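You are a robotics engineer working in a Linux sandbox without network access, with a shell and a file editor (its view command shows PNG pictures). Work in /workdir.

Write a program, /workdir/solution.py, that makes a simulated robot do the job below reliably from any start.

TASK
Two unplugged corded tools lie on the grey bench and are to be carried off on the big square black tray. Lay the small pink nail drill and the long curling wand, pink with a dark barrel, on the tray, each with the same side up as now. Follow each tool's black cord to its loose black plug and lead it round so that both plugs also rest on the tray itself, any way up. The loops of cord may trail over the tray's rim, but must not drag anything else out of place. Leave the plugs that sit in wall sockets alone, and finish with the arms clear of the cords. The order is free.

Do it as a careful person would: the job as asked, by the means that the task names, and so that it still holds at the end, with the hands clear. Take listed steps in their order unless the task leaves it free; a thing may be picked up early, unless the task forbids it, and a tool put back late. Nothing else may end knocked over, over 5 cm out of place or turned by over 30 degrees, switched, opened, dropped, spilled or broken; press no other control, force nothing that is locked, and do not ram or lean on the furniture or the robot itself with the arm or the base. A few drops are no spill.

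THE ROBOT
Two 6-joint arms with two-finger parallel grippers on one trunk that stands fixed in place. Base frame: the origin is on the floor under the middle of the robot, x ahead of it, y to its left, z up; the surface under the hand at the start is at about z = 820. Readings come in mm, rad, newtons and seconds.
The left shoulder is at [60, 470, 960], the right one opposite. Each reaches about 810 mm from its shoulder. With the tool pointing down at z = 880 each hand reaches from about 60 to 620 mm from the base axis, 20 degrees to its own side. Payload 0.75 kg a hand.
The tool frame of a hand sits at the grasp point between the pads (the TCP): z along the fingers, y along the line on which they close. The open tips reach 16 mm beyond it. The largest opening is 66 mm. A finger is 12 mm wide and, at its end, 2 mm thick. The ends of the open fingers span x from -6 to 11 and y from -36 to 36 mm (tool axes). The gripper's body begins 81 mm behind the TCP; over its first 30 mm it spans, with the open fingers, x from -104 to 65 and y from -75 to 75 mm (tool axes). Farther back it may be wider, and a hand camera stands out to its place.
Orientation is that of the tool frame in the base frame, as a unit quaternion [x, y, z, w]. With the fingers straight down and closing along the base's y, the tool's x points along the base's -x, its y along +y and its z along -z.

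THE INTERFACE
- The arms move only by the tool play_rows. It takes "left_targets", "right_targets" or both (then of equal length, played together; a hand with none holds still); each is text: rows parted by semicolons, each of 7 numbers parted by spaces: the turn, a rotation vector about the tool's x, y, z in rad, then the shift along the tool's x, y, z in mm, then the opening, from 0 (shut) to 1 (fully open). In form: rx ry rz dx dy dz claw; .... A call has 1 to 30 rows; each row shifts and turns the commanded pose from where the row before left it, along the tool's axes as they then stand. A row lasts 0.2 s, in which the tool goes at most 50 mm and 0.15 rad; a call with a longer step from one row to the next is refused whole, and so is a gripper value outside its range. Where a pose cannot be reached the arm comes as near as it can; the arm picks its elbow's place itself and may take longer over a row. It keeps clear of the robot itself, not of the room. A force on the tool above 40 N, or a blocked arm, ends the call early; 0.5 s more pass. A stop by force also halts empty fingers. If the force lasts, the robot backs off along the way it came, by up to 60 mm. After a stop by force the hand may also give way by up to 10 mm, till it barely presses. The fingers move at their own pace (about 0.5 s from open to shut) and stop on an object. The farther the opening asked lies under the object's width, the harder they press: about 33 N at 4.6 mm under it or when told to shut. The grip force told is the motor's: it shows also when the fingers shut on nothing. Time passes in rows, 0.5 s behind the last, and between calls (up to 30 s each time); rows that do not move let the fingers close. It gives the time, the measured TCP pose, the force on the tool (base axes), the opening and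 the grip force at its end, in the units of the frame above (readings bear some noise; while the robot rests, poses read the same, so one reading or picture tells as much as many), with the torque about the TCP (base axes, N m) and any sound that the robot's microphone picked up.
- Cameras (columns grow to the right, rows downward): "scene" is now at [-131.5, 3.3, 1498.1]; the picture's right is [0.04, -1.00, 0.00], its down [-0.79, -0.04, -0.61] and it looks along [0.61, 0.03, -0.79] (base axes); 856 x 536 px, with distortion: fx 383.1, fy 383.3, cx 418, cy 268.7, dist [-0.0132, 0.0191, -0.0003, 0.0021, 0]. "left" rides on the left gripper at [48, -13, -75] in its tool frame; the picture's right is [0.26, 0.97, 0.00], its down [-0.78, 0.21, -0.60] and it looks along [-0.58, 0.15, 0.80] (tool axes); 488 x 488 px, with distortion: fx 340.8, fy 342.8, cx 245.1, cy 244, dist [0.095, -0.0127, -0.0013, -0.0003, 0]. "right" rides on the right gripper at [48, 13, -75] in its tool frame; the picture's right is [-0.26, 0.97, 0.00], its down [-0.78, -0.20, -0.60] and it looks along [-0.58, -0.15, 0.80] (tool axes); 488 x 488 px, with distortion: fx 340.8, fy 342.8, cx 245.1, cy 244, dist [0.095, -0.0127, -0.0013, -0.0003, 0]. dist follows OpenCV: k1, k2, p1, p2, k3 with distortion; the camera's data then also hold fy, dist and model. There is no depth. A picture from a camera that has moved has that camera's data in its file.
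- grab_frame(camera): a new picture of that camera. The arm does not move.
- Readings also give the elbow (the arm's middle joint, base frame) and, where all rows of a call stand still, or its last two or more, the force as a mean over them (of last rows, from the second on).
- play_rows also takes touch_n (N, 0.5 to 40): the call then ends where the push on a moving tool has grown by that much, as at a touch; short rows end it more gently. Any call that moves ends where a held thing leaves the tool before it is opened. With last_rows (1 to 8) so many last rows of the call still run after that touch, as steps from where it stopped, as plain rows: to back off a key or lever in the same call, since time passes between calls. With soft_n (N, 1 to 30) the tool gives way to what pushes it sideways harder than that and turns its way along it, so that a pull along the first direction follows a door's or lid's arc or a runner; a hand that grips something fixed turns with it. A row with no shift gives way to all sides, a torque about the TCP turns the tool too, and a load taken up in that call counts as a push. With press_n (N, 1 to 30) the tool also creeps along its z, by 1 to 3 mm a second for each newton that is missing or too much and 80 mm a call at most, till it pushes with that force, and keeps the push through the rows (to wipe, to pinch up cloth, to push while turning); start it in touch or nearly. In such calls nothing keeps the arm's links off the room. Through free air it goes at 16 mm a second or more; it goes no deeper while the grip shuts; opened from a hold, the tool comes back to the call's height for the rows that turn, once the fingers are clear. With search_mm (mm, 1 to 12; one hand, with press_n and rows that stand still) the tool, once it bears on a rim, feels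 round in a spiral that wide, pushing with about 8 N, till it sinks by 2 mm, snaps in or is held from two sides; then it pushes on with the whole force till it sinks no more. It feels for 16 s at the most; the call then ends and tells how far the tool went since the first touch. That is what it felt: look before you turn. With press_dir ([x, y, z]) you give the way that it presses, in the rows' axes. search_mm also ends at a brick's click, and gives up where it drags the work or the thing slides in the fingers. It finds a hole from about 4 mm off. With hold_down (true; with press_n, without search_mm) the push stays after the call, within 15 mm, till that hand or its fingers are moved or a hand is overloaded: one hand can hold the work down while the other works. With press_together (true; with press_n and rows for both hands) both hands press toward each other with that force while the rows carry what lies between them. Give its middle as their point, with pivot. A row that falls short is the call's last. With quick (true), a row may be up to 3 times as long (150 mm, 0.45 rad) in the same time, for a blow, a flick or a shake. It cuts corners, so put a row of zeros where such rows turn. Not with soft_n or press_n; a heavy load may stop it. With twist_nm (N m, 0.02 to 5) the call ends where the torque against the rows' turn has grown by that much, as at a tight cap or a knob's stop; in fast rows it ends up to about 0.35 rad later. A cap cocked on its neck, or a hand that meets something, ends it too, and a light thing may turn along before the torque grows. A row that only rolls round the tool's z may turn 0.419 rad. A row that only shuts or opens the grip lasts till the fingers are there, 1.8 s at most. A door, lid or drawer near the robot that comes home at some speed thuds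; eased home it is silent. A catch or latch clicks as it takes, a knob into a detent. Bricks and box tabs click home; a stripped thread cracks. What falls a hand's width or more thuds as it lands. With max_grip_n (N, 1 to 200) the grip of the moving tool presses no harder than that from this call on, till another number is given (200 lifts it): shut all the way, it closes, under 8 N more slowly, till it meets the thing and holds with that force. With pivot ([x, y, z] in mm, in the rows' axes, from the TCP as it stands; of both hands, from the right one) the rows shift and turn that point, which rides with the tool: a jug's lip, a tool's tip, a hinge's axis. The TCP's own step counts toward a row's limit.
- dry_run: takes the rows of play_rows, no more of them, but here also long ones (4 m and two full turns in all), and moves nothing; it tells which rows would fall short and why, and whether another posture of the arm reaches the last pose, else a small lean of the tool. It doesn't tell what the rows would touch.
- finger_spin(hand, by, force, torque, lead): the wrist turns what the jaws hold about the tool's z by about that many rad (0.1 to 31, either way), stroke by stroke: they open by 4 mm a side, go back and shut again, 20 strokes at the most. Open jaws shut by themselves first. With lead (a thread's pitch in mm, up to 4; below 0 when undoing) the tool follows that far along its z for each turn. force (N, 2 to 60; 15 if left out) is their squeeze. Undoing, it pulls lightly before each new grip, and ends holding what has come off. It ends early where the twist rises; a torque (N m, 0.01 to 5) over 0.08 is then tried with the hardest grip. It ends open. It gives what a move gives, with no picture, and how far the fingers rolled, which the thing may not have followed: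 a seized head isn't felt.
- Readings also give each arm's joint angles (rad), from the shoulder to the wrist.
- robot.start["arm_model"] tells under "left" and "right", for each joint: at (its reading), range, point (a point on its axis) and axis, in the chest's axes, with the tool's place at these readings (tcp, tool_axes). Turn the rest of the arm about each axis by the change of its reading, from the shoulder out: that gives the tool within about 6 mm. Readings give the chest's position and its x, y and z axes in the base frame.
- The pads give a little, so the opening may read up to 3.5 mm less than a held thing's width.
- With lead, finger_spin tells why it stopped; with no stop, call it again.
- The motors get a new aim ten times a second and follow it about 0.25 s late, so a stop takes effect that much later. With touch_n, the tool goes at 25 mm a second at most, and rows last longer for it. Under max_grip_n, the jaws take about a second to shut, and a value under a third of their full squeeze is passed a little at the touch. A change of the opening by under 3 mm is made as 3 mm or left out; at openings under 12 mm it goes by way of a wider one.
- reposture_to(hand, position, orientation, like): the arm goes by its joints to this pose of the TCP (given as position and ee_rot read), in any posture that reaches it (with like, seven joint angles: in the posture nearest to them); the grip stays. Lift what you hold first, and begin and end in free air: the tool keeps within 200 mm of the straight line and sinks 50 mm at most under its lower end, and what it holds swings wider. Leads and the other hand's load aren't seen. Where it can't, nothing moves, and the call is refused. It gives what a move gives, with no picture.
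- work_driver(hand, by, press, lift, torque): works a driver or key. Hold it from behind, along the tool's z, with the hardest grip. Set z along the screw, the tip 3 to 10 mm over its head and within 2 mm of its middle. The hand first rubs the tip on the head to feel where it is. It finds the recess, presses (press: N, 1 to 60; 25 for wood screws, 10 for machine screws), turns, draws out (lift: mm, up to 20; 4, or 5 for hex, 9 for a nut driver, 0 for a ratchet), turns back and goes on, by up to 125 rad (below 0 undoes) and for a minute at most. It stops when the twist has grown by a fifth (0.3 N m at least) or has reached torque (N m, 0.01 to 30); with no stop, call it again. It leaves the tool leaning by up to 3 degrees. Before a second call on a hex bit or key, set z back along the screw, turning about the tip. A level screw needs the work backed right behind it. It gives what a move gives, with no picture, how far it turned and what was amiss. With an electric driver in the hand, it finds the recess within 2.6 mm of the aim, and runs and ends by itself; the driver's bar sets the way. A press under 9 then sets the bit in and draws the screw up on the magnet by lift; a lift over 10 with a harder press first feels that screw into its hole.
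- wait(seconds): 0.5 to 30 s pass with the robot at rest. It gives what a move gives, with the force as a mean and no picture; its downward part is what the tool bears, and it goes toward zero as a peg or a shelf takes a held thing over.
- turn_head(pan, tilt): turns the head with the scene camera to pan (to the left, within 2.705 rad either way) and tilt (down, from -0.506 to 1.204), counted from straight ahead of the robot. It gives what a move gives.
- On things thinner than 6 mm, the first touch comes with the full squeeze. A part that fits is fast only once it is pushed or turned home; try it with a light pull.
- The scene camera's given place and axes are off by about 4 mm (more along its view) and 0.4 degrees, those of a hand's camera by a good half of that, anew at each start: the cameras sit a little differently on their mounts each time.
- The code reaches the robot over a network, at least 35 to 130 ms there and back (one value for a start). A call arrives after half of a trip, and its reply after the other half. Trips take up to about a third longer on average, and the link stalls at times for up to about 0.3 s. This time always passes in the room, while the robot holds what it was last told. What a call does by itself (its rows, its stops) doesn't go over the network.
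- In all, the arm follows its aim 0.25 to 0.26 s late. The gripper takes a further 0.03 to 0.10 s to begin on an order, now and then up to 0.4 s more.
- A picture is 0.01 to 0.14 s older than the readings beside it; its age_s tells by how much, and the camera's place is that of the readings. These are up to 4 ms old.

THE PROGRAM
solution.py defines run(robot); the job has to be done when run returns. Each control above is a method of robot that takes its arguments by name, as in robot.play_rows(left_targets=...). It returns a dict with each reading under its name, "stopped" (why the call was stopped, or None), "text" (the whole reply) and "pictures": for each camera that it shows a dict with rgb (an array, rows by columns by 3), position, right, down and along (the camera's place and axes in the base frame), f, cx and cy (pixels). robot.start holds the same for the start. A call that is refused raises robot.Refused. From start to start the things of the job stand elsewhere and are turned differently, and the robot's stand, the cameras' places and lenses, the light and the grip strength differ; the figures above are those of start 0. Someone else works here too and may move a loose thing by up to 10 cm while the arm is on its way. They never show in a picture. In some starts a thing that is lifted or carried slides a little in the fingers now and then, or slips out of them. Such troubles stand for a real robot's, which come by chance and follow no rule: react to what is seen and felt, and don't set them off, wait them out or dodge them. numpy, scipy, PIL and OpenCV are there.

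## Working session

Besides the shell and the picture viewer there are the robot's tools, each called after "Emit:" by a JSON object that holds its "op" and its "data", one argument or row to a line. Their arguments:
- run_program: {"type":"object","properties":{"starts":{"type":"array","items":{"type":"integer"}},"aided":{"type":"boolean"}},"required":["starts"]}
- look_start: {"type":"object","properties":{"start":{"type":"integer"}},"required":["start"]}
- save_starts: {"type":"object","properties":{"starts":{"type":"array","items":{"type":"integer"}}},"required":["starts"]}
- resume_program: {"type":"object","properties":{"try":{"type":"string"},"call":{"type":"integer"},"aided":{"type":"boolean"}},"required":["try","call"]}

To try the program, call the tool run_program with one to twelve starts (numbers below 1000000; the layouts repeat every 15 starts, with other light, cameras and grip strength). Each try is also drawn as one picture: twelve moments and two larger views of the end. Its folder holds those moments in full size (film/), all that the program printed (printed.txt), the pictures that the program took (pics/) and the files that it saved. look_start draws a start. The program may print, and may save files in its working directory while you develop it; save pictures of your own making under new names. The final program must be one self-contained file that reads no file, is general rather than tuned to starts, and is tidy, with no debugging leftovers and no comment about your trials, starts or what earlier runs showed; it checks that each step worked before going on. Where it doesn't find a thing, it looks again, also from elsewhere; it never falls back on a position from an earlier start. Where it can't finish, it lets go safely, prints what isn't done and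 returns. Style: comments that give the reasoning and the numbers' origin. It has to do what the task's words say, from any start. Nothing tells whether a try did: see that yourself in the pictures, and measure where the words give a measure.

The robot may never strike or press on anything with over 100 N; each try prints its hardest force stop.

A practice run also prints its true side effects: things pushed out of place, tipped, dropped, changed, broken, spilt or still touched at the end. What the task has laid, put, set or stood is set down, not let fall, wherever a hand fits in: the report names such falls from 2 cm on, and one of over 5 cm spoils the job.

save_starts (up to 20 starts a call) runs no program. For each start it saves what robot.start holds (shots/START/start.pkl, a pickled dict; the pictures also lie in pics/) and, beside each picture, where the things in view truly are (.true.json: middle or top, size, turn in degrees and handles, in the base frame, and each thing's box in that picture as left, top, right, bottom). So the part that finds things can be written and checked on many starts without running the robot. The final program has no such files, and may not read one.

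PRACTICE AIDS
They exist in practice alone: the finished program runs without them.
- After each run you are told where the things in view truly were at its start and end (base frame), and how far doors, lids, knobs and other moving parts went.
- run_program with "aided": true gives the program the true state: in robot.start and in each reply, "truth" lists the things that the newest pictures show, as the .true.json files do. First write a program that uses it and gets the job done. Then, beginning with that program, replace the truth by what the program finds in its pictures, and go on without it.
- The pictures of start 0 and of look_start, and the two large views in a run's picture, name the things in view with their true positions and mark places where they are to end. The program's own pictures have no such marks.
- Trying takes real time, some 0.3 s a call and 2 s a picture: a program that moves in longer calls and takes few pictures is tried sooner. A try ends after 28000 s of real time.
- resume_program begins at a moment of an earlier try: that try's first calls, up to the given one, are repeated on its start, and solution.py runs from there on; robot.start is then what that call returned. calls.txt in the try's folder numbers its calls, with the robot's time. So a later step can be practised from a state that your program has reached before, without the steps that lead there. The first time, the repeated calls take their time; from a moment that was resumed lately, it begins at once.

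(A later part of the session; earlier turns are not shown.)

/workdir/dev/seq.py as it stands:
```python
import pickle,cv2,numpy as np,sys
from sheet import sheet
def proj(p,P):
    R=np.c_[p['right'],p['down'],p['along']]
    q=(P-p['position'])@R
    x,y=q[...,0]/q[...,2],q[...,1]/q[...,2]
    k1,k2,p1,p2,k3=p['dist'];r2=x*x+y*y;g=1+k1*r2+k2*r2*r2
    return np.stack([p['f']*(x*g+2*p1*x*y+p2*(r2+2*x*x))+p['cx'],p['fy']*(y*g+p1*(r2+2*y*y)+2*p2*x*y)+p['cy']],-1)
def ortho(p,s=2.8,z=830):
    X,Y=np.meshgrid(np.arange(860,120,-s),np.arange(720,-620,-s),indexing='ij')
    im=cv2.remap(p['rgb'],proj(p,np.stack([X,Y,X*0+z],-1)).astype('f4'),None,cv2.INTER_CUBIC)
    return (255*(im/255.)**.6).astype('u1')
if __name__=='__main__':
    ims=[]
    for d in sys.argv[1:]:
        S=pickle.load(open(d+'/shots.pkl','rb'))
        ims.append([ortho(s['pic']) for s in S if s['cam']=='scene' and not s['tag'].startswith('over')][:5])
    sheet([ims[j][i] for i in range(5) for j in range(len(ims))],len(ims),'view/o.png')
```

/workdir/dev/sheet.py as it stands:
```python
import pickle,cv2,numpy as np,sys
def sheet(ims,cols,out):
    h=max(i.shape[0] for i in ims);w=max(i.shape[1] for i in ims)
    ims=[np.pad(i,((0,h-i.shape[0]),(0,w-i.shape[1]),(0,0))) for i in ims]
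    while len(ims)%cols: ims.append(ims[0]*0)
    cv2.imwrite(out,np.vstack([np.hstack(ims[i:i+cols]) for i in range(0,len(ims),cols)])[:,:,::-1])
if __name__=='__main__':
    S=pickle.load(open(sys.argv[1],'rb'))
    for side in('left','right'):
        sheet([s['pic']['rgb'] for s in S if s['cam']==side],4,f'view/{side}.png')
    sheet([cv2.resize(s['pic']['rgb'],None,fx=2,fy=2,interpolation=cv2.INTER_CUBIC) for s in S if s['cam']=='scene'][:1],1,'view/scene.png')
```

Emit:
{"op": "run_program", "data": {
  "starts": [1,2,3,19,5,6,7,10,11,13,14],
  "aided": true
}}

```text
start 1: the program ran to its end; ended at 102 s after 88 calls; force stops 0; side effects: wand cord is still touched; picture: runs/005_start1/film.png
truly, at the start (base frame, mm): nail drill middle [390.0, 294.0, 834.0], turned -101.0 degrees; serving tray middle [420.0, 0.0, 827.0], turned 0.0 degrees; curling wand middle [516.0, -247.0, 841.0], turned -101.0 degrees; curling wand plug middle [251.0, -285.0, 841.0], turned -10.0 degrees; nail drill plug middle [477.0, 198.0, 841.0], turned -130.0 degrees; nail drill bit middle [371.0, 199.0, 834.0], turned to -0.0 degrees (shut 0.0, open 360.0); nail drill switch middle [390.0, 298.0, 851.0], turned to -12.0 degrees (shut -12.0, open 12.0); colour mixer switch middle [604.0, 93.0, 841.0], turned to -12.0 degrees (shut -12.0, open 12.0); colour mixer paddle middle [662.0, 155.0, 1083.0], turned to 0.0 degrees (shut 0.0, open 360.0); curling wand cord middle [417.0, -390.0, 829.0]; curling wand switch middle [584.0, -259.0, 865.0], turned to -12.0 degrees (shut -12.0, open 12.0); nail drill cord middle [580.0, 362.0, 826.0]; colour scale tare button middle [504.0, -480.0, 839.0], slid to -0.0 (shut 0.0, open 2.0); sectioning clip lever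 middle [480.0, 495.0, 832.0], turned to -0.0 degrees (shut 0.0, open 30.0); sectioning clip middle [480.0, 495.0, 821.0], turned -93.0 degrees; sectioning clip lever middle [508.0, 495.0, 832.0], turned to -0.0 degrees (shut 0.0, open 30.0)
truly, at the end (base frame, mm): nail drill middle [455.0, 54.0, 843.0], turned -49.0 degrees; serving tray middle [419.0, 1.0, 827.0], turned 0.0 degrees; curling wand middle [419.0, -2.0, 845.0], turned -131.0 degrees; curling wand plug middle [298.0, -111.0, 845.0], turned -84.0 degrees; nail drill plug middle [512.0, 88.0, 845.0], turned -110.0 degrees; sectioning clip lever middle [480.0, 495.0, 832.0], turned to -0.0 degrees (shut 0.0, open 30.0); colour scale tare button middle [504.0, -480.0, 839.0], slid to -0.0 (shut 0.0, open 2.0); sectioning clip middle [480.0, 495.0, 821.0], turned -93.0 degrees; sectioning clip lever middle [508.0, 495.0, 832.0], turned to -0.0 degrees (shut 0.0, open 30.0); sectioning clip middle [508.0, 495.0, 821.0], turned -91.0 degrees; sectioning clip lever middle [480.0, 605.0, 832.0], turned to -0.0 degrees (shut 0.0, open 30.0); sectioning clip middle [480.0, 605.0, 821.0], turned -92.0 degrees; sectioning clip lever middle [508.0, 605.0, 832.0], turned to -0.0 degrees (shut 0.0, open 30.0); sectioning clip middle [508.0, 605.0, 821.0], turned -85.0 degrees; colour scale middle [590.0, -425.0, 829.0], turned -90.0 degrees; nail drill cord middle [534.0, 254.0, 834.0]
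truly, parts that move: nail drill bit turns from 0 (shut) to 360 (open) degrees: -0 at the start, -0 to -0 on the way, -0 at the end; nail drill switch turns from -12 (shut) to 12 (open) degrees: -12 at the start, -12 to -12 on the way, -12 at the end; colour mixer switch turns from -12 (shut) to 12 (open) degrees: -12 at the start, -12 to -12 on the way, -12 at the end; colour mixer paddle turns from 0 (shut) to 360 (open) degrees: 0 at the start, 0 to 0 on the way, 0 at the end; curling wand switch turns from -12 (shut) to 12 (open) degrees: -12 at the start, -12 to -12 on the way, -12 at the end; colour scale tare button slides from 0 (shut) to 2 (open) mm: -0 at the start, -0 to -0 on the way, -0 at the end; sectioning clip lever turns from 0 (shut) to 30 (open) degrees: -0 at the start, -0 to -0 on the way, -0 at the end; sectioning clip lever turns from 0 (shut) to 30 (open) degrees: -0 at the start, -0 to -0 on the way, -0 at the end

start 2: the program ran to its end; ended at 104 s after 88 calls; force stops 0; side effects: wand cord is still touched; picture: runs/005_start2/film.png
truly, at the start (base frame, mm): nail drill middle [296.0, 354.0, 834.0], turned 163.0 degrees; serving tray middle [389.0, 96.0, 827.0], turned 102.0 degrees; curling wand middle [363.0, -347.0, 841.0], turned 162.0 degrees; curling wand plug middle [222.0, -385.0, 841.0], turned -50.0 degrees; nail drill plug middle [598.0, 341.0, 841.0], turned 130.0 degrees; nail drill switch middle [300.0, 353.0, 851.0], turned to -12.0 degrees (shut -12.0, open 12.0); nail drill cord middle [554.0, 224.0, 837.0]; colour mixer switch middle [604.0, 143.0, 841.0], turned to -12.0 degrees (shut -12.0, open 12.0); nail drill bit middle [203.0, 382.0, 834.0], turned to 0.0 degrees (shut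 0.0, open 360.0); colour mixer paddle middle [662.0, 205.0, 1083.0], turned to 0.0 degrees (shut 0.0, open 360.0); curling wand switch middle [342.0, -413.0, 865.0], turned to -12.0 degrees (shut -12.0, open 12.0)
truly, at the end (base frame, mm): nail drill middle [338.0, 160.0, 838.0], turned -161.0 degrees; serving tray middle [388.0, 95.0, 827.0], turned 102.0 degrees; curling wand middle [390.0, 95.0, 845.0], turned 148.0 degrees; curling wand plug middle [463.0, 32.0, 845.0], turned -7.0 degrees; nail drill plug middle [307.0, 38.0, 845.0], turned 166.0 degrees; colour scale tare button middle [504.0, -430.0, 839.0], slid to -0.0 (shut 0.0, open 2.0); sectioning clip lever middle [480.0, 545.0, 832.0], turned to -0.0 degrees (shut 0.0, open 30.0); sectioning clip middle [480.0, 545.0, 821.0], turned -93.0 degrees; sectioning clip lever middle [508.0, 545.0, 832.0], turned to -0.0 degrees (shut 0.0, open 30.0); sectioning clip middle [508.0, 545.0, 821.0], turned -91.0 degrees; sectioning clip lever middle [480.0, 655.0, 832.0], turned to -0.0 degrees (shut 0.0, open 30.0); sectioning clip middle [480.0, 655.0, 821.0], turned -92.0 degrees; sectioning clip lever middle [508.0, 655.0, 832.0], turned to -0.0 degrees (shut 0.0, open 30.0); sectioning clip middle [508.0, 655.0, 821.0], turned -85.0 degrees; colour scale middle [590.0, -375.0, 829.0], turned -90.0 degrees; nail drill switch middle [341.0, 162.0, 855.0], turned to -12.0 degrees (shut -12.0, open 12.0)
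truly, parts that move: nail drill switch turns from -12 (shut) to 12 (open) degrees: -12 at the start, -12 to -12 on the way, -12 at the end; colour mixer switch turns from -12 (shut) to 12 (open) degrees: -12 at the start, -12 to -12 on the way, -12 at the end; nail drill bit turns from 0 (shut) to 360 (open) degrees: 0 at the start, -4.2 to 3.1 on the way, 3.1 at the end; colour mixer paddle turns from 0 (shut) to 360 (open) degrees: 0 at the start, 0 to 0 on the way, 0 at the end; curling wand switch turns from -12 (shut) to 12 (open) degrees: -12 at the start, -12 to -12 on the way, -12 at the end; sectioning clip lever turns from 0 (shut) to 30 (open) degrees: -0 at the start, -0 to -0 on the way, -0 at the end; sectioning clip lever turns from 0 (shut) to 30 (open) degrees: -0 at the start, -0 to -0 on the way, -0 at the end; sectioning clip lever turns from 0 (shut) to 30 (open) degrees: -0 at the start, -0 to -0 on the way, -0 at the end

start 3: the program ran to its end; ended at 104 s after 88 calls; force stops 2, the hardest at 40 N; side effects: scale was pushed out of place; picture: runs/005_start3/film.png
truly, at the start (base frame, mm): nail drill middle [341.0, 296.0, 834.0], turned 92.0 degrees; serving tray middle [439.0, 44.0, 827.0], turned 177.0 degrees; curling wand middle [476.0, -178.0, 841.0], turned -87.0 degrees; curling wand plug middle [471.0, -346.0, 841.0], turned -28.0 degrees; nail drill plug middle [695.0, 342.0, 841.0], turned -94.0 degrees; curling wand switch middle [545.0, -174.0, 865.0], turned to -12.0 degrees (shut -12.0, open 12.0); nail drill switch middle [342.0, 293.0, 851.0], turned to -12.0 degrees (shut -12.0, open 12.0); nail drill bit middle [338.0, 394.0, 834.0], turned to -0.0 degrees (shut 0.0, open 360.0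); nail drill cord middle [367.0, 419.0, 823.0]; colour mixer paddle middle [712.0, 205.0, 1083.0], turned to 0.0 degrees (shut 0.0, open 360.0); colour scale tare button middle [554.0, -430.0, 839.0], slid to -0.0 (shut 0.0, open 2.0); colour mixer switch middle [654.0, 143.0, 841.0], turned to -12.0 degrees (shut -12.0, open 12.0); colour scale middle [640.0, -375.0, 829.0], turned -90.0 degrees; curling wand cord middle [620.0, -402.0, 830.0]
truly, at the end (base frame, mm): nail drill middle [498.0, 82.0, 838.0], turned 131.0 degrees; serving tray middle [441.0, 43.0, 827.0], turned 177.0 degrees; curling wand middle [439.0, -28.0, 845.0], turned -114.0 degrees; curling wand plug middle [442.0, -344.0, 841.0], turned -2.0 degrees; nail drill plug middle [546.0, 135.0, 845.0], turned -145.0 degrees; colour scale tare button middle [478.0, -427.0, 839.0], slid to -0.0 (shut 0.0, open 2.0); sectioning clip lever middle [530.0, 545.0, 832.0], turned to -0.0 degrees (shut 0.0, open 30.0); sectioning clip middle [530.0, 545.0, 821.0], turned -93.0 degrees; sectioning clip lever middle [558.0, 545.0, 832.0], turned to -0.0 degrees (shut 0.0, open 30.0); sectioning clip middle [558.0, 545.0, 821.0], turned -91.0 degrees; colour scale middle [574.0, -392.0, 829.0], turned -102.0 degrees; nail drill cord middle [398.0, 199.0, 830.0]; sectioning clip lever middle [530.0, 655.0, 832.0], turned to -0.0 degrees (shut 0.0, open 30.0); sectioning clip middle [530.0, 655.0, 821.0], turned -92.0 degrees; sectioning clip lever middle [558.0, 655.0, 832.0], turned to -0.0 degrees (shut 0.0, open 30.0); curling wand cord middle [599.0, -357.0, 829.0]
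truly, parts that move: curling wand switch turns from -12 (shut) to 12 (open) degrees: -12 at the start, -12 to -12 on the way, -12 at the end; nail drill switch turns from -12 (shut) to 12 (open) degrees: -12 at the start, -12 to -12 on the way, -12 at the end; nail drill bit turns from 0 (shut) to 360 (open) degrees: -0 at the start, -0 to -0 on the way, 0 at the end; colour mixer paddle turns from 0 (shut) to 360 (open) degrees: 0 at the start, 0 to 0 on the way, 0 at the end; colour scale tare button slides from 0 (shut) to 2 (open) mm: -0 at the start, -0 to -0 on the way, -0 at the end; colour mixer switch turns from -12 (shut) to 12 (open) degrees: -12 at the start, -12 to -12 on the way, -12 at the end; sectioning clip lever turns from 0 (shut) to 30 (open) degrees: -0 at the start, -0 to -0 on the way, -0 at the end; sectioning clip lever turns from 0 (shut) to 30 (open) degrees: -0 at the start, -0 to -0 on the way, -0 at the end

start 19: the program ran to its end; ended at 97 s after 88 calls; force stops 0; side effects: bench clip tipped; nail drill cord is still touched; picture: runs/005_start19/film.png
truly, at the start (base frame, mm): nail drill middle [444.0, 230.0, 834.0], turned -18.0 degrees; serving tray middle [418.0, -17.0, 827.0], turned 171.0 degrees; curling wand middle [566.0, -336.0, 841.0], turned 88.0 degrees; curling wand plug middle [355.0, -335.0, 841.0], turned -47.0 degrees; nail drill plug middle [611.0, 242.0, 841.0], turned -133.0 degrees; curling wand cord middle [331.0, -199.0, 838.0]; nail drill switch middle [441.0, 230.0, 851.0], turned to -12.0 degrees (shut -12.0, open 12.0); nail drill bit middle [537.0, 199.0, 834.0], turned to -0.0 degrees (shut 0.0, open 360.0); curling wand switch middle [497.0, -334.0, 865.0],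 turned to -12.0 degrees (shut -12.0, open 12.0); colour mixer paddle middle [712.0, 105.0, 1083.0], turned to 0.0 degrees (shut 0.0, open 360.0); colour mixer switch middle [654.0, 43.0, 841.0], turned to -12.0 degrees (shut -12.0, open 12.0)
truly, at the end (base frame, mm): nail drill middle [367.0, 22.0, 844.0], turned 35.0 degrees; serving tray middle [418.0, -17.0, 827.0], turned 172.0 degrees; curling wand middle [423.0, -13.0, 845.0], turned 128.0 degrees; curling wand plug middle [469.0, -98.0, 845.0], turned 29.0 degrees; nail drill plug middle [302.0, 31.0, 851.0], turned 127.0 degrees; sectioning clip lever middle [529.0, 440.0, 832.0], turned to -0.0 degrees (shut 0.0, open 30.0); sectioning clip middle [499.0, 364.0, 826.0], turned -101.0 degrees; sectioning clip middle [529.0, 441.0, 821.0], turned -91.0 degrees; sectioning clip lever middle [509.0, 361.0, 826.0], turned to -0.0 degrees (shut 0.0, open 30.0); colour scale tare button middle [554.0, -530.0, 839.0], slid to -0.0 (shut 0.0, open 2.0); sectioning clip lever middle [558.0, 445.0, 832.0], turned to -0.0 degrees (shut 0.0, open 30.0); sectioning clip lever middle [556.0, 546.0, 832.0], turned to -0.0 degrees (shut 0.0, open 30.0); sectioning clip middle [558.0, 445.0, 821.0], turned -91.0 degrees; sectioning clip middle [556.0, 547.0, 821.0], turned -91.0 degrees; colour scale middle [640.0, -475.0, 829.0], turned -90.0 degrees
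truly, parts that move: nail drill switch turns from -12 (shut) to 12 (open) degrees: -12 at the start, -12 to -11.5 on the way, -12 at the end; nail drill bit turns from 0 (shut) to 360 (open) degrees: -0 at the start, -0 to -0 on the way, 0 at the end; curling wand switch turns from -12 (shut) to 12 (open) degrees: -12 at the start, -12 to -12 on the way, -12 at the end; colour mixer paddle turns from 0 (shut) to 360 (open) degrees: 0 at the start, 0 to 0 on the way, 0 at the end; colour mixer switch turns from -12 (shut) to 12 (open) degrees: -12 at the start, -12 to -12 on the way, -12 at the end; sectioning clip lever turns from 0 (shut) to 30 (open) degrees: -0 at the start, -0 to -0 on the way, -0 at the end; sectioning clip lever turns from 0 (shut) to 30 (open) degrees: -0 at the start, -0 to -0 on the way, -0 at the end; sectioning clip lever turns from 0 (shut) to 30 (open) degrees: -0 at the start, -0 to -0 on the way, -0 at the end

start 5: the program ran to its end; ended at 108 s after 88 calls; force stops 0; side effects: nail drill cord is still touched; picture: runs/005_start5/film.png
truly, at the start (base frame, mm): nail drill middle [427.0, 368.0, 834.0], turned -37.0 degrees; serving tray middle [419.0, 10.0, 827.0], turned -20.0 degrees; curling wand middle [420.0, -231.0, 841.0], turned 91.0 degrees; curling wand plug middle [490.0, -398.0, 841.0], turned 72.0 degrees; nail drill plug middle [639.0, 341.0, 841.0], turned -18.0 degrees; curling wand switch middle [351.0, -232.0, 865.0], turned to -12.0 degrees (shut -12.0, open 12.0); curling wand cord middle [480.0, -214.0, 841.0]; nail drill switch middle [423.0, 369.0, 851.0], turned to -12.0 degrees (shut -12.0, open 12.0); nail drill bit middle [505.0, 310.0, 834.0], turned to -0.0 degrees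 (shut 0.0, open 360.0); colour mixer switch middle [654.0, 93.0, 841.0], turned to -12.0 degrees (shut -12.0, open 12.0); nail drill cord middle [488.0, 441.0, 827.0]; colour mixer paddle middle [712.0, 155.0, 1083.0], turned to 0.0 degrees (shut 0.0, open 360.0); sectioning clip lever middle [530.0, 495.0, 832.0], turned to -0.0 degrees (shut 0.0, open 30.0); sectioning clip middle [530.0, 495.0, 821.0], turned -93.0 degrees; sectioning clip lever middle [558.0, 495.0, 832.0], turned to -0.0 degrees (shut 0.0, open 30.0); sectioning clip middle [558.0, 495.0, 821.0], turned -91.0 degrees
truly, at the end (base frame, mm): nail drill middle [372.0, 59.0, 852.0], turned 30.0 degrees; serving tray middle [419.0, 10.0, 827.0], turned -20.0 degrees; curling wand middle [424.0, -1.0, 845.0], turned 115.0 degrees; curling wand plug middle [463.0, -87.0, 845.0], turned 38.0 degrees; nail drill plug middle [377.0, 120.0, 845.0], turned 95.0 degrees; sectioning clip lever middle [537.0, 493.0, 832.0], turned to -0.0 degrees (shut 0.0, open 30.0); colour scale tare button middle [554.0, -480.0, 839.0], slid to -0.0 (shut 0.0, open 2.0); sectioning clip middle [537.0, 494.0, 821.0], turned -95.0 degrees; sectioning clip lever middle [526.0, 592.0, 832.0], turned to -0.0 degrees (shut 0.0, open 30.0); sectioning clip lever middle [558.0, 495.0, 832.0], turned to -0.0 degrees (shut 0.0, open 30.0); sectioning clip middle [526.0, 593.0, 821.0], turned -98.0 degrees; sectioning clip middle [558.0, 495.0, 821.0], turned -91.0 degrees; sectioning clip lever middle [558.0, 605.0, 832.0], turned to -0.0 degrees (shut 0.0, open 30.0); sectioning clip middle [558.0, 605.0, 821.0], turned -85.0 degrees; colour scale middle [640.0, -425.0, 829.0], turned -90.0 degrees; nail drill cord middle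 [291.0, 121.0, 840.0]
truly, parts that move: curling wand switch turns from -12 (shut) to 12 (open) degrees: -12 at the start, -12 to -12 on the way, -12 at the end; nail drill switch turns from -12 (shut) to 12 (open) degrees: -12 at the start, -12 to -12 on the way, -12 at the end; nail drill bit turns from 0 (shut) to 360 (open) degrees: -0 at the start, -77.7 to -0 on the way, -77.7 at the end; colour mixer switch turns from -12 (shut) to 12 (open) degrees: -12 at the start, -12 to -12 on the way, -12 at the end; colour mixer paddle turns from 0 (shut) to 360 (open) degrees: 0 at the start, 0 to 0 on the way, 0 at the end; sectioning clip lever turns from 0 (shut) to 30 (open) degrees: -0 at the start, -0 to -0 on the way, -0 at the end; sectioning clip lever turns from 0 (shut) to 30 (open) degrees: -0 at the start, -0 to -0 on the way, -0 at the end; sectioning clip lever turns from 0 (shut) to 30 (open) degrees: -0 at the start, -0 to -0 on the way, -0 at the end

start 6: the program ran to its end; ended at 103 s after 88 calls; force stops 0; side effects: none; picture: runs/005_start6/film.png
truly, at the start (base frame, mm): nail drill middle [399.0, 325.0, 834.0], turned -158.0 degrees; serving tray middle [363.0, 46.0, 827.0], turned -88.0 degrees; curling wand middle [494.0, -230.0, 841.0], turned 93.0 degrees; curling wand plug middle [454.0, -403.0, 841.0], turned 27.0 degrees; nail drill plug middle [654.0, 386.0, 841.0], turned 94.0 degrees; curling wand switch middle [425.0, -234.0, 865.0], turned to -12.0 degrees (shut -12.0, open 12.0); nail drill bit middle [308.0, 289.0, 834.0], turned to -0.0 degrees (shut 0.0, open 360.0); nail drill switch middle [402.0, 327.0, 851.0], turned to -12.0 degrees (shut -12.0, open 12.0); curling wand cord middle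 [296.0, -388.0, 818.0]; colour mixer switch middle [654.0, 143.0, 841.0], turned to -12.0 degrees (shut -12.0, open 12.0); nail drill cord middle [671.0, 205.0, 833.0]; colour mixer paddle middle [712.0, 205.0, 1083.0], turned to 0.0 degrees (shut 0.0, open 360.0); colour scale tare button middle [554.0, -430.0, 839.0], slid to -0.0 (shut 0.0, open 2.0); colour scale middle [640.0, -375.0, 829.0], turned -90.0 degrees
truly, at the end (base frame, mm): nail drill middle [323.0, 101.0, 842.0], turned -133.0 degrees; serving tray middle [363.0, 46.0, 827.0], turned -88.0 degrees; curling wand middle [369.0, 40.0, 845.0], turned 137.0 degrees; curling wand plug middle [415.0, -63.0, 845.0], turned 73.0 degrees; nail drill plug middle [266.0, -15.0, 847.0], turned 164.0 degrees; sectioning clip lever middle [530.0, 545.0, 832.0], turned to -0.0 degrees (shut 0.0, open 30.0); colour scale tare button middle [554.0, -430.0, 839.0], slid to -0.0 (shut 0.0, open 2.0); sectioning clip middle [530.0, 545.0, 821.0], turned -93.0 degrees; sectioning clip lever middle [558.0, 545.0, 832.0], turned to -0.0 degrees (shut 0.0, open 30.0); sectioning clip middle [558.0, 545.0, 821.0], turned -91.0 degrees; curling wand cord middle [312.0, -188.0, 840.0]; sectioning clip lever middle [530.0, 655.0, 832.0], turned to -0.0 degrees (shut 0.0, open 30.0); sectioning clip middle [530.0, 655.0, 821.0], turned -92.0 degrees; sectioning clip lever middle [558.0, 655.0, 832.0], turned to -0.0 degrees (shut 0.0, open 30.0); sectioning clip middle [558.0, 655.0, 821.0], turned -85.0 degrees; colour scale middle [640.0, -375.0, 829.0], turned -90.0 degrees
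truly, parts that move: curling wand switch turns from -12 (shut) to 12 (open) degrees: -12 at the start, -12 to -12 on the way, -12 at the end; nail drill bit turns from 0 (shut) to 360 (open) degrees: -0 at the start, -0 to 3 on the way, 2.8 at the end; nail drill switch turns from -12 (shut) to 12 (open) degrees: -12 at the start, -12 to -12 on the way, -12 at the end; colour mixer switch turns from -12 (shut) to 12 (open) degrees: -12 at the start, -12 to -12 on the way, -12 at the end; colour mixer paddle turns from 0 (shut) to 360 (open) degrees: 0 at the start, 0 to 0 on the way, -0 at the end; colour scale tare button slides from 0 (shut) to 2 (open) mm: -0 at the start, -0 to -0 on the way, -0 at the end; sectioning clip lever turns from 0 (shut) to 30 (open) degrees: -0 at the start, -0 to -0 on the way, -0 at the end; sectioning clip lever turns from 0 (shut) to 30 (open) degrees: -0 at the start, -0 to -0 on the way, -0 at the end

start 7: the program ran to its end; ended at 105 s after 88 calls; force stops 0; side effects: none; picture: runs/005_start7/film.png
truly, at the start (base frame, mm): nail drill middle [394.0, 388.0, 834.0], turned -164.0 degrees; serving tray middle [399.0, 112.0, 827.0], turned 9.0 degrees; curling wand middle [360.0, -282.0, 841.0], turned 52.0 degrees; curling wand plug middle [377.0, -443.0, 841.0], turned 115.0 degrees; nail drill plug middle [543.0, 421.0, 841.0], turned 73.0 degrees; curling wand switch middle [306.0, -239.0, 865.0], turned to -12.0 degrees (shut -12.0, open 12.0); nail drill bit middle [300.0, 361.0, 834.0], turned to -0.0 degrees (shut 0.0, open 360.0); curling wand cord middle [444.0, -192.0, 829.0]; nail drill switch middle [397.0, 390.0, 851.0], turned to -12.0 degrees (shut -12.0, open 12.0);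 nail drill cord middle [592.0, 250.0, 839.0]; colour mixer switch middle [654.0, 143.0, 841.0], turned to -12.0 degrees (shut -12.0, open 12.0); colour mixer paddle middle [712.0, 205.0, 1083.0], turned to 0.0 degrees (shut 0.0, open 360.0)
truly, at the end (base frame, mm): nail drill middle [344.0, 152.0, 848.0], turned -130.0 degrees; serving tray middle [390.0, 100.0, 827.0], turned 7.0 degrees; curling wand middle [394.0, 92.0, 848.0], turned 144.0 degrees; curling wand plug middle [482.0, 38.0, 842.0], turned 50.0 degrees; nail drill plug middle [267.0, 103.0, 842.0], turned 106.0 degrees; sectioning clip lever middle [530.0, 545.0, 832.0], turned to -0.0 degrees (shut 0.0, open 30.0); colour scale tare button middle [554.0, -430.0, 839.0], slid to -0.0 (shut 0.0, open 2.0); sectioning clip middle [530.0, 545.0, 821.0], turned -93.0 degrees; sectioning clip lever middle [558.0, 545.0, 832.0], turned to -0.0 degrees (shut 0.0, open 30.0); sectioning clip middle [558.0, 545.0, 821.0], turned -91.0 degrees; sectioning clip lever middle [530.0, 655.0, 832.0], turned to -0.0 degrees (shut 0.0, open 30.0); nail drill switch middle [346.0, 157.0, 864.0], turned to -12.0 degrees (shut -12.0, open 12.0); sectioning clip middle [530.0, 655.0, 821.0], turned -92.0 degrees; sectioning clip lever middle [558.0, 655.0, 832.0], turned to -0.0 degrees (shut 0.0, open 30.0); sectioning clip middle [558.0, 655.0, 821.0], turned -85.0 degrees; colour scale middle [640.0, -375.0, 829.0], turned -90.0 degrees
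truly, parts that move: curling wand switch turns from -12 (shut) to 12 (open) degrees: -12 at the start, -12 to -12 on the way, -12 at the end; nail drill bit turns from 0 (shut) to 360 (open) degrees: -0 at the start, -0 to -0 on the way, -0 at the end; nail drill switch turns from -12 (shut) to 12 (open) degrees: -12 at the start, -12 to -12 on the way, -12 at the end; colour mixer switch turns from -12 (shut) to 12 (open) degrees: -12 at the start, -12 to -12 on the way, -12 at the end; colour mixer paddle turns from 0 (shut) to 360 (open) degrees: 0 at the start, 0 to 0 on the way, 0 at the end; sectioning clip lever turns from 0 (shut) to 30 (open) degrees: -0 at the start, -0 to -0 on the way, -0 at the end; sectioning clip lever turns from 0 (shut) to 30 (open) degrees: -0 at the start, -0 to -0 on the way, -0 at the end; sectioning clip lever turns from 0 (shut) to 30 (open) degrees: -0 at the start, -0 to -0 on the way, -0 at the end

start 10: the program ran to its end; ended at 109 s after 88 calls; force stops 2, the hardest at 40 N; side effects: scale was pushed out of place; picture: runs/005_start10/film.png
truly, at the start (base frame, mm): nail drill middle [366.0, 445.0, 834.0], turned -108.0 degrees; serving tray middle [443.0, 84.0, 827.0], turned 1.0 degrees; curling wand middle [453.0, -167.0, 841.0], turned -76.0 degrees; curling wand plug middle [442.0, -337.0, 841.0], turned -107.0 degrees; nail drill plug middle [544.0, 456.0, 841.0], turned 13.0 degrees; nail drill bit middle [336.0, 352.0, 834.0], turned to -0.0 degrees (shut 0.0, open 360.0); nail drill cord middle [487.0, 273.0, 833.0]; nail drill switch middle [367.0, 449.0, 851.0], turned to -12.0 degrees (shut -12.0, open 12.0); curling wand switch middle [521.0, -151.0, 865.0], turned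 to -12.0 degrees (shut -12.0, open 12.0); colour mixer paddle middle [712.0, 205.0, 1083.0], turned to 0.0 degrees (shut 0.0, open 360.0); colour mixer switch middle [654.0, 143.0, 841.0], turned to -12.0 degrees (shut -12.0, open 12.0); sectioning clip lever middle [530.0, 545.0, 832.0], turned to -0.0 degrees (shut 0.0, open 30.0); sectioning clip middle [530.0, 545.0, 821.0], turned -93.0 degrees; sectioning clip lever middle [558.0, 545.0, 832.0], turned to -0.0 degrees (shut 0.0, open 30.0); sectioning clip middle [558.0, 545.0, 821.0], turned -91.0 degrees
truly, at the end (base frame, mm): nail drill middle [478.0, 138.0, 838.0], turned -43.0 degrees; serving tray middle [436.0, 78.0, 827.0], turned 2.0 degrees; curling wand middle [420.0, -37.0, 847.0], turned -104.0 degrees; curling wand plug middle [406.0, -170.0, 841.0], turned -141.0 degrees; nail drill plug middle [544.0, 156.0, 845.0], turned 146.0 degrees; colour scale tare button middle [441.0, -355.0, 839.0], slid to -0.0 (shut 0.0, open 2.0); sectioning clip lever middle [530.0, 545.0, 832.0], turned to -0.0 degrees (shut 0.0, open 30.0); sectioning clip middle [530.0, 545.0, 821.0], turned -93.0 degrees; colour scale middle [536.0, -393.0, 829.0], turned -144.0 degrees; sectioning clip lever middle [558.0, 545.0, 832.0], turned to -0.0 degrees (shut 0.0, open 30.0); sectioning clip middle [558.0, 545.0, 821.0], turned -91.0 degrees; sectioning clip lever middle [530.0, 655.0, 832.0], turned to -0.0 degrees (shut 0.0, open 30.0); sectioning clip middle [530.0, 655.0, 821.0], turned -92.0 degrees; sectioning clip lever middle [558.0, 655.0, 832.0], turned to -0.0 degrees (shut 0.0, open 30.0); sectioning clip middle [558.0, 655.0, 821.0], turned -85.0 degrees; nail drill switch middle [475.0, 140.0, 855.0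], turned to -12.0 degrees (shut -12.0, open 12.0)
truly, parts that move: nail drill bit turns from 0 (shut) to 360 (open) degrees: -0 at the start, -0 to -0 on the way, 0 at the end; nail drill switch turns from -12 (shut) to 12 (open) degrees: -12 at the start, -12 to -12 on the way, -12 at the end; curling wand switch turns from -12 (shut) to 12 (open) degrees: -12 at the start, -12 to -12 on the way, -12 at the end; colour mixer paddle turns from 0 (shut) to 360 (open) degrees: 0 at the start, 0 to 0 on the way, 0 at the end; colour mixer switch turns from -12 (shut) to 12 (open) degrees: -12 at the start, -12 to -12 on the way, -12 at the end; sectioning clip lever turns from 0 (shut) to 30 (open) degrees: -0 at the start, -0 to -0 on the way, -0 at the end; sectioning clip lever turns from 0 (shut) to 30 (open) degrees: -0 at the start, -0 to -0 on the way, -0 at the end; sectioning clip lever turns from 0 (shut) to 30 (open) degrees: -0 at the start, -0 to -0 on the way, -0 at the end

start 11: the program ran to its end; ended at 102 s after 88 calls; force stops 0; side effects: none; picture: runs/005_start11/film.png
truly, at the start (base frame, mm): nail drill middle [416.0, 317.0, 834.0], turned 95.0 degrees; serving tray middle [398.0, 46.0, 827.0], turned 173.0 degrees; curling wand middle [527.0, -258.0, 841.0], turned -90.0 degrees; curling wand plug middle [434.0, -334.0, 841.0], turned -91.0 degrees; nail drill plug middle [638.0, 377.0, 841.0], turned -170.0 degrees; nail drill switch middle [417.0, 314.0, 851.0], turned to -12.0 degrees (shut -12.0, open 12.0); colour mixer paddle middle [662.0, 155.0, 1083.0], turned to 0.0 degrees (shut 0.0, open 360.0); nail drill bit middle [407.0, 415.0, 834.0], turned to 0.0 degrees (shut 0.0, open 360.0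); colour mixer switch middle [604.0, 93.0, 841.0], turned to -12.0 degrees (shut -12.0, open 12.0); curling wand switch middle [596.0, -258.0, 865.0], turned to -12.0 degrees (shut -12.0, open 12.0); nail drill cord middle [395.0, 452.0, 828.0]
truly, at the end (base frame, mm): nail drill middle [465.0, 82.0, 843.0], turned 117.0 degrees; serving tray middle [395.0, 48.0, 827.0], turned 174.0 degrees; curling wand middle [390.0, 30.0, 845.0], turned -129.0 degrees; curling wand plug middle [316.0, -28.0, 845.0], turned -110.0 degrees; nail drill plug middle [496.0, 139.0, 845.0], turned 147.0 degrees; sectioning clip lever middle [480.0, 495.0, 832.0], turned to -0.0 degrees (shut 0.0, open 30.0); colour scale tare button middle [504.0, -480.0, 839.0], slid to -0.0 (shut 0.0, open 2.0); sectioning clip middle [480.0, 495.0, 821.0], turned -93.0 degrees; sectioning clip lever middle [508.0, 495.0, 832.0], turned to -0.0 degrees (shut 0.0, open 30.0); sectioning clip middle [508.0, 495.0, 821.0], turned -91.0 degrees; sectioning clip lever middle [481.0, 606.0, 832.0], turned to -0.0 degrees (shut 0.0, open 30.0); sectioning clip middle [481.0, 606.0, 821.0], turned -91.0 degrees; sectioning clip lever middle [508.0, 607.0, 832.0], turned to -0.0 degrees (shut 0.0, open 30.0); sectioning clip middle [508.0, 607.0, 821.0], turned -85.0 degrees; nail drill cord middle [399.0, 201.0, 844.0]; colour scale middle [590.0, -425.0, 829.0], turned -90.0 degrees
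truly, parts that move: nail drill switch turns from -12 (shut) to 12 (open) degrees: -12 at the start, -12 to -12 on the way, -12 at the end; colour mixer paddle turns from 0 (shut) to 360 (open) degrees: 0 at the start, 0 to 0 on the way, 0 at the end; nail drill bit turns from 0 (shut) to 360 (open) degrees: 0 at the start, 0 to 0 on the way, -0 at the end; colour mixer switch turns from -12 (shut) to 12 (open) degrees: -12 at the start, -12 to -12 on the way, -12 at the end; curling wand switch turns from -12 (shut) to 12 (open) degrees: -12 at the start, -12 to -12 on the way, -12 at the end; sectioning clip lever turns from 0 (shut) to 30 (open) degrees: -0 at the start, -0 to -0 on the way, -0 at the end; sectioning clip lever turns from 0 (shut) to 30 (open) degrees: -0 at the start, -0 to -0 on the way, -0 at the end; sectioning clip lever turns from 0 (shut) to 30 (open) degrees: -0 at the start, -0 to -0 on the way, -0 at the end

start 13: the program ran to its end; ended at 109 s after 88 calls; force stops 0; side effects: none; picture: runs/005_start13/film.png
truly, at the start (base frame, mm): nail drill middle [290.0, 289.0, 834.0], turned 155.0 degrees; serving tray middle [395.0, 33.0, 827.0], turned 3.0 degrees; curling wand middle [395.0, -295.0, 841.0], turned -173.0 degrees; curling wand plug middle [284.0, -254.0, 839.0], turned 28.0 degrees; nail drill plug middle [646.0, 369.0, 841.0], turned -107.0 degrees; curling wand switch middle [403.0, -364.0, 865.0], turned to -12.0 degrees (shut -12.0, open 12.0); nail drill switch middle [293.0, 288.0, 851.0], turned to -12.0 degrees (shut -12.0, open 12.0); nail drill bit middle [202.0, 330.0, 834.0], turned to 0.0 degrees (shut 0.0, open 360.0); nail drill cord middle [332.0, 397.0, 827.0]; colour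 mixer paddle middle [662.0, 155.0, 1083.0], turned to 0.0 degrees (shut 0.0, open 360.0); curling wand cord middle [244.0, -484.0, 817.0]; colour mixer switch middle [604.0, 93.0, 841.0], turned to -12.0 degrees (shut -12.0, open 12.0); colour scale tare button middle [504.0, -480.0, 839.0], slid to -0.0 (shut 0.0, open 2.0); colour scale middle [590.0, -425.0, 829.0], turned -90.0 degrees; red tint pump middle [762.0, -85.0, 1023.0], slid to -0.0 (shut 0.0, open 14.0)
truly, at the end (base frame, mm): nail drill middle [354.0, 98.0, 838.0], turned -132.0 degrees; serving tray middle [395.0, 33.0, 827.0], turned 3.0 degrees; curling wand middle [427.0, 85.0, 845.0], turned 168.0 degrees; curling wand plug middle [475.0, -21.0, 840.0], turned -4.0 degrees; nail drill plug middle [652.0, 377.0, 841.0], turned -81.0 degrees; colour scale tare button middle [504.0, -480.0, 839.0], slid to -0.0 (shut 0.0, open 2.0); sectioning clip lever middle [483.0, 498.0, 832.0], turned to -0.0 degrees (shut 0.0, open 30.0); sectioning clip middle [483.0, 498.0, 821.0], turned -94.0 degrees; sectioning clip lever middle [512.0, 496.0, 832.0], turned to -0.0 degrees (shut 0.0, open 30.0); sectioning clip middle [512.0, 497.0, 821.0], turned -87.0 degrees; sectioning clip lever middle [480.0, 605.0, 832.0], turned to -0.0 degrees (shut 0.0, open 30.0); sectioning clip middle [480.0, 605.0, 821.0], turned -92.0 degrees; sectioning clip lever middle [508.0, 605.0, 832.0], turned to -0.0 degrees (shut 0.0, open 30.0); nail drill cord middle [364.0, 231.0, 832.0]; sectioning clip middle [508.0, 605.0, 821.0], turned -85.0 degrees; colour scale middle [590.0, -425.0, 829.0], turned -90.0 degrees
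truly, parts that move: curling wand switch turns from -12 (shut) to 12 (open) degrees: -12 at the start, -12 to -12 on the way, -12 at the end; nail drill switch turns from -12 (shut) to 12 (open) degrees: -12 at the start, -12 to -12 on the way, -12 at the end; nail drill bit turns from 0 (shut) to 360 (open) degrees: 0 at the start, 0 to 1.1 on the way, 1.1 at the end; colour mixer paddle turns from 0 (shut) to 360 (open) degrees: 0 at the start, 0 to 0 on the way, 0 at the end; colour mixer switch turns from -12 (shut) to 12 (open) degrees: -12 at the start, -12 to -12 on the way, -12 at the end; colour scale tare button slides from 0 (shut) to 2 (open) mm: -0 at the start, -0 to -0 on the way, -0 at the end; red tint pump slides from 0 (shut) to 14 (open) mm: -0 at the start, -0 to -0 on the way, -0 at the end; sectioning clip lever turns from 0 (shut) to 30 (open) degrees: -0 at the start, -0 to -0 on the way, -0 at the end

start 14: the program ran to its end; ended at 105 s after 88 calls; force stops 2, the hardest at 40 N; side effects: none; picture: runs/005_start14/film.png
truly, at the start (base frame, mm): nail drill middle [353.0, 254.0, 834.0], turned 105.0 degrees; serving tray middle [470.0, 0.0, 827.0], turned 0.0 degrees; curling wand middle [508.0, -273.0, 841.0], turned -84.0 degrees; curling wand plug middle [469.0, -438.0, 841.0], turned 67.0 degrees; nail drill plug middle [544.0, 376.0, 841.0], turned -113.0 degrees; nail drill switch middle [354.0, 251.0, 851.0], turned to -12.0 degrees (shut -12.0, open 12.0); nail drill bit middle [328.0, 348.0, 834.0], turned to -0.0 degrees (shut 0.0, open 360.0); nail drill cord middle [271.0, 364.0, 796.0]; curling wand switch middle [577.0, -266.0, 865.0], turned to -12.0 degrees (shut -12.0, open 12.0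); colour mixer switch middle [654.0, 93.0, 841.0], turned to -12.0 degrees (shut -12.0, open 12.0); colour mixer paddle middle [712.0, 155.0, 1083.0], turned to 0.0 degrees (shut 0.0, open 360.0)
truly, at the end (base frame, mm): nail drill middle [523.0, 39.0, 838.0], turned 136.0 degrees; serving tray middle [465.0, 4.0, 827.0], turned 1.0 degrees; curling wand middle [458.0, -42.0, 845.0], turned -120.0 degrees; curling wand plug middle [386.0, -44.0, 847.0], turned 25.0 degrees; nail drill plug middle [578.0, 99.0, 842.0], turned -135.0 degrees; sectioning clip lever middle [530.0, 495.0, 832.0], turned to -0.0 degrees (shut 0.0, open 30.0); sectioning clip middle [530.0, 495.0, 821.0], turned -93.0 degrees; sectioning clip lever middle [558.0, 495.0, 832.0], turned to -0.0 degrees (shut 0.0, open 30.0); sectioning clip lever middle [530.0, 605.0, 832.0], turned to -0.0 degrees (shut 0.0, open 30.0); sectioning clip middle [558.0, 495.0, 821.0], turned -91.0 degrees; sectioning clip middle [530.0, 605.0, 821.0], turned -92.0 degrees; sectioning clip lever middle [558.0, 605.0, 832.0], turned to -0.0 degrees (shut 0.0, open 30.0); sectioning clip middle [558.0, 605.0, 821.0], turned -85.0 degrees; curling wand cord middle [503.0, -261.0, 829.0]; colour scale middle [525.0, -276.0, 830.0], turned 167.0 degrees; colour scale tare button middle [491.0, -180.0, 839.0], slid to -0.0 (shut 0.0, open 2.0)
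truly, parts that move: nail drill switch turns from -12 (shut) to 12 (open) degrees: -12 at the start, -12 to -12 on the way, -12 at the end; nail drill bit turns from 0 (shut) to 360 (open) degrees: -0 at the start, -0 to -0 on the way, 0 at the end; curling wand switch turns from -12 (shut) to 12 (open) degrees: -12 at the start, -12 to -12 on the way, -12 at the end; colour mixer switch turns from -12 (shut) to 12 (open) degrees: -12 at the start, -12 to -12 on the way, -12 at the end; colour mixer paddle turns from 0 (shut) to 360 (open) degrees: 0 at the start, 0 to 0 on the way, 0 at the end; sectioning clip lever turns from 0 (shut) to 30 (open) degrees: -0 at the start, -0 to -0 on the way, -0 at the end; sectioning clip lever turns from 0 (shut) to 30 (open) degrees: -0 at the start, -0 to -0 on the way, -0 at the end; sectioning clip lever turns from 0 (shut) to 30 (open) degrees: -0 at the start, -0 to -0 on the way, -0 at the end
```

```bash
cd /workdir; python3 dev/seq.py runs/005_start{3,10,14,19}; cp view/o.png view/o1.png; python3 dev/seq.py runs/005_start{1,2,5,13}; cp view/o.png view/o2.png; grep -h STOP runs/005_*/log.txt | cut -c1-250; head -6 runs/005_start13/log.txt | cut -c1-170
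```

```text
STOP right stopped in row 3 (right hand): the force on the tool passed its limit at 40 N (the readings are from after the stop); the commanded pose is now the measured one
STOP right stopped in row 4 (right hand): the force on the tool passed its limit at 40 N (the readings are from after the stop); the commanded pose is now the measured one
STOP right stopped in row 5 (right hand): the held thing left the tool; the commanded pose is now the measured one
STOP left stopped in row 7 (left hand): the held thing left the tool; the commanded pose is now the measured one
STOP right stopped in row 2 (right hand): the force on the tool passed its limit at 40 N (the readings are from after the stop); the commanded pose is now the measured one
STOP left stopped in row 1 (left hand): the force on the tool passed its limit at 40 N (the readings are from after the stop); the commanded pose is now the measured one
STOP right stopped in row 3 (right hand): the force on the tool passed its limit at 40 N (the readings are from after the stop); the commanded pose is now the measured one
STOP right stopped in row 1 (right hand): the force on the tool passed its limit at 40 N (the readings are from after the stop); the commanded pose is now the measured one
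curling wand 1.9450836077783007 (array([395.,  33., 827.]), np.float64(0.8377580409572781), array([ 15.,   0., -49.]))
nail drill plug 1000000.459169624 -29.999999999999993
at left t 12.1 cmd [650.  368.9 853.9] err [-4. -0. -2.] rot [-0.6  0.8  0.1] F [-14.8   3.6   4. ] w 65.9 q [ 0.17  0.61  0.    1.52  0.03  0.37 -0.14]
grip left t 13.3 cmd [650.  368.9 853.9] err [-3.4 -2.3 -2.2] rot [-1.1  0.7 -0.1] F [-16.9   2.    1.3] w 35.0 q [ 0.17  0.61  0.    1.52  0.06  0.37 -0.17]
STOP left stopped in row 7 (left hand): the held thing left the tool; the commanded pose is now the measured one
lift left t 15.7 cmd [645.5 367.1 952.8] err [0. 0. 0.] rot [0. 0. 0.] F [-0.5  0.  -1. ] w 0.0 q [ 0.17  0.48  0.    1.37  0.04  0.69 -0.15]
```

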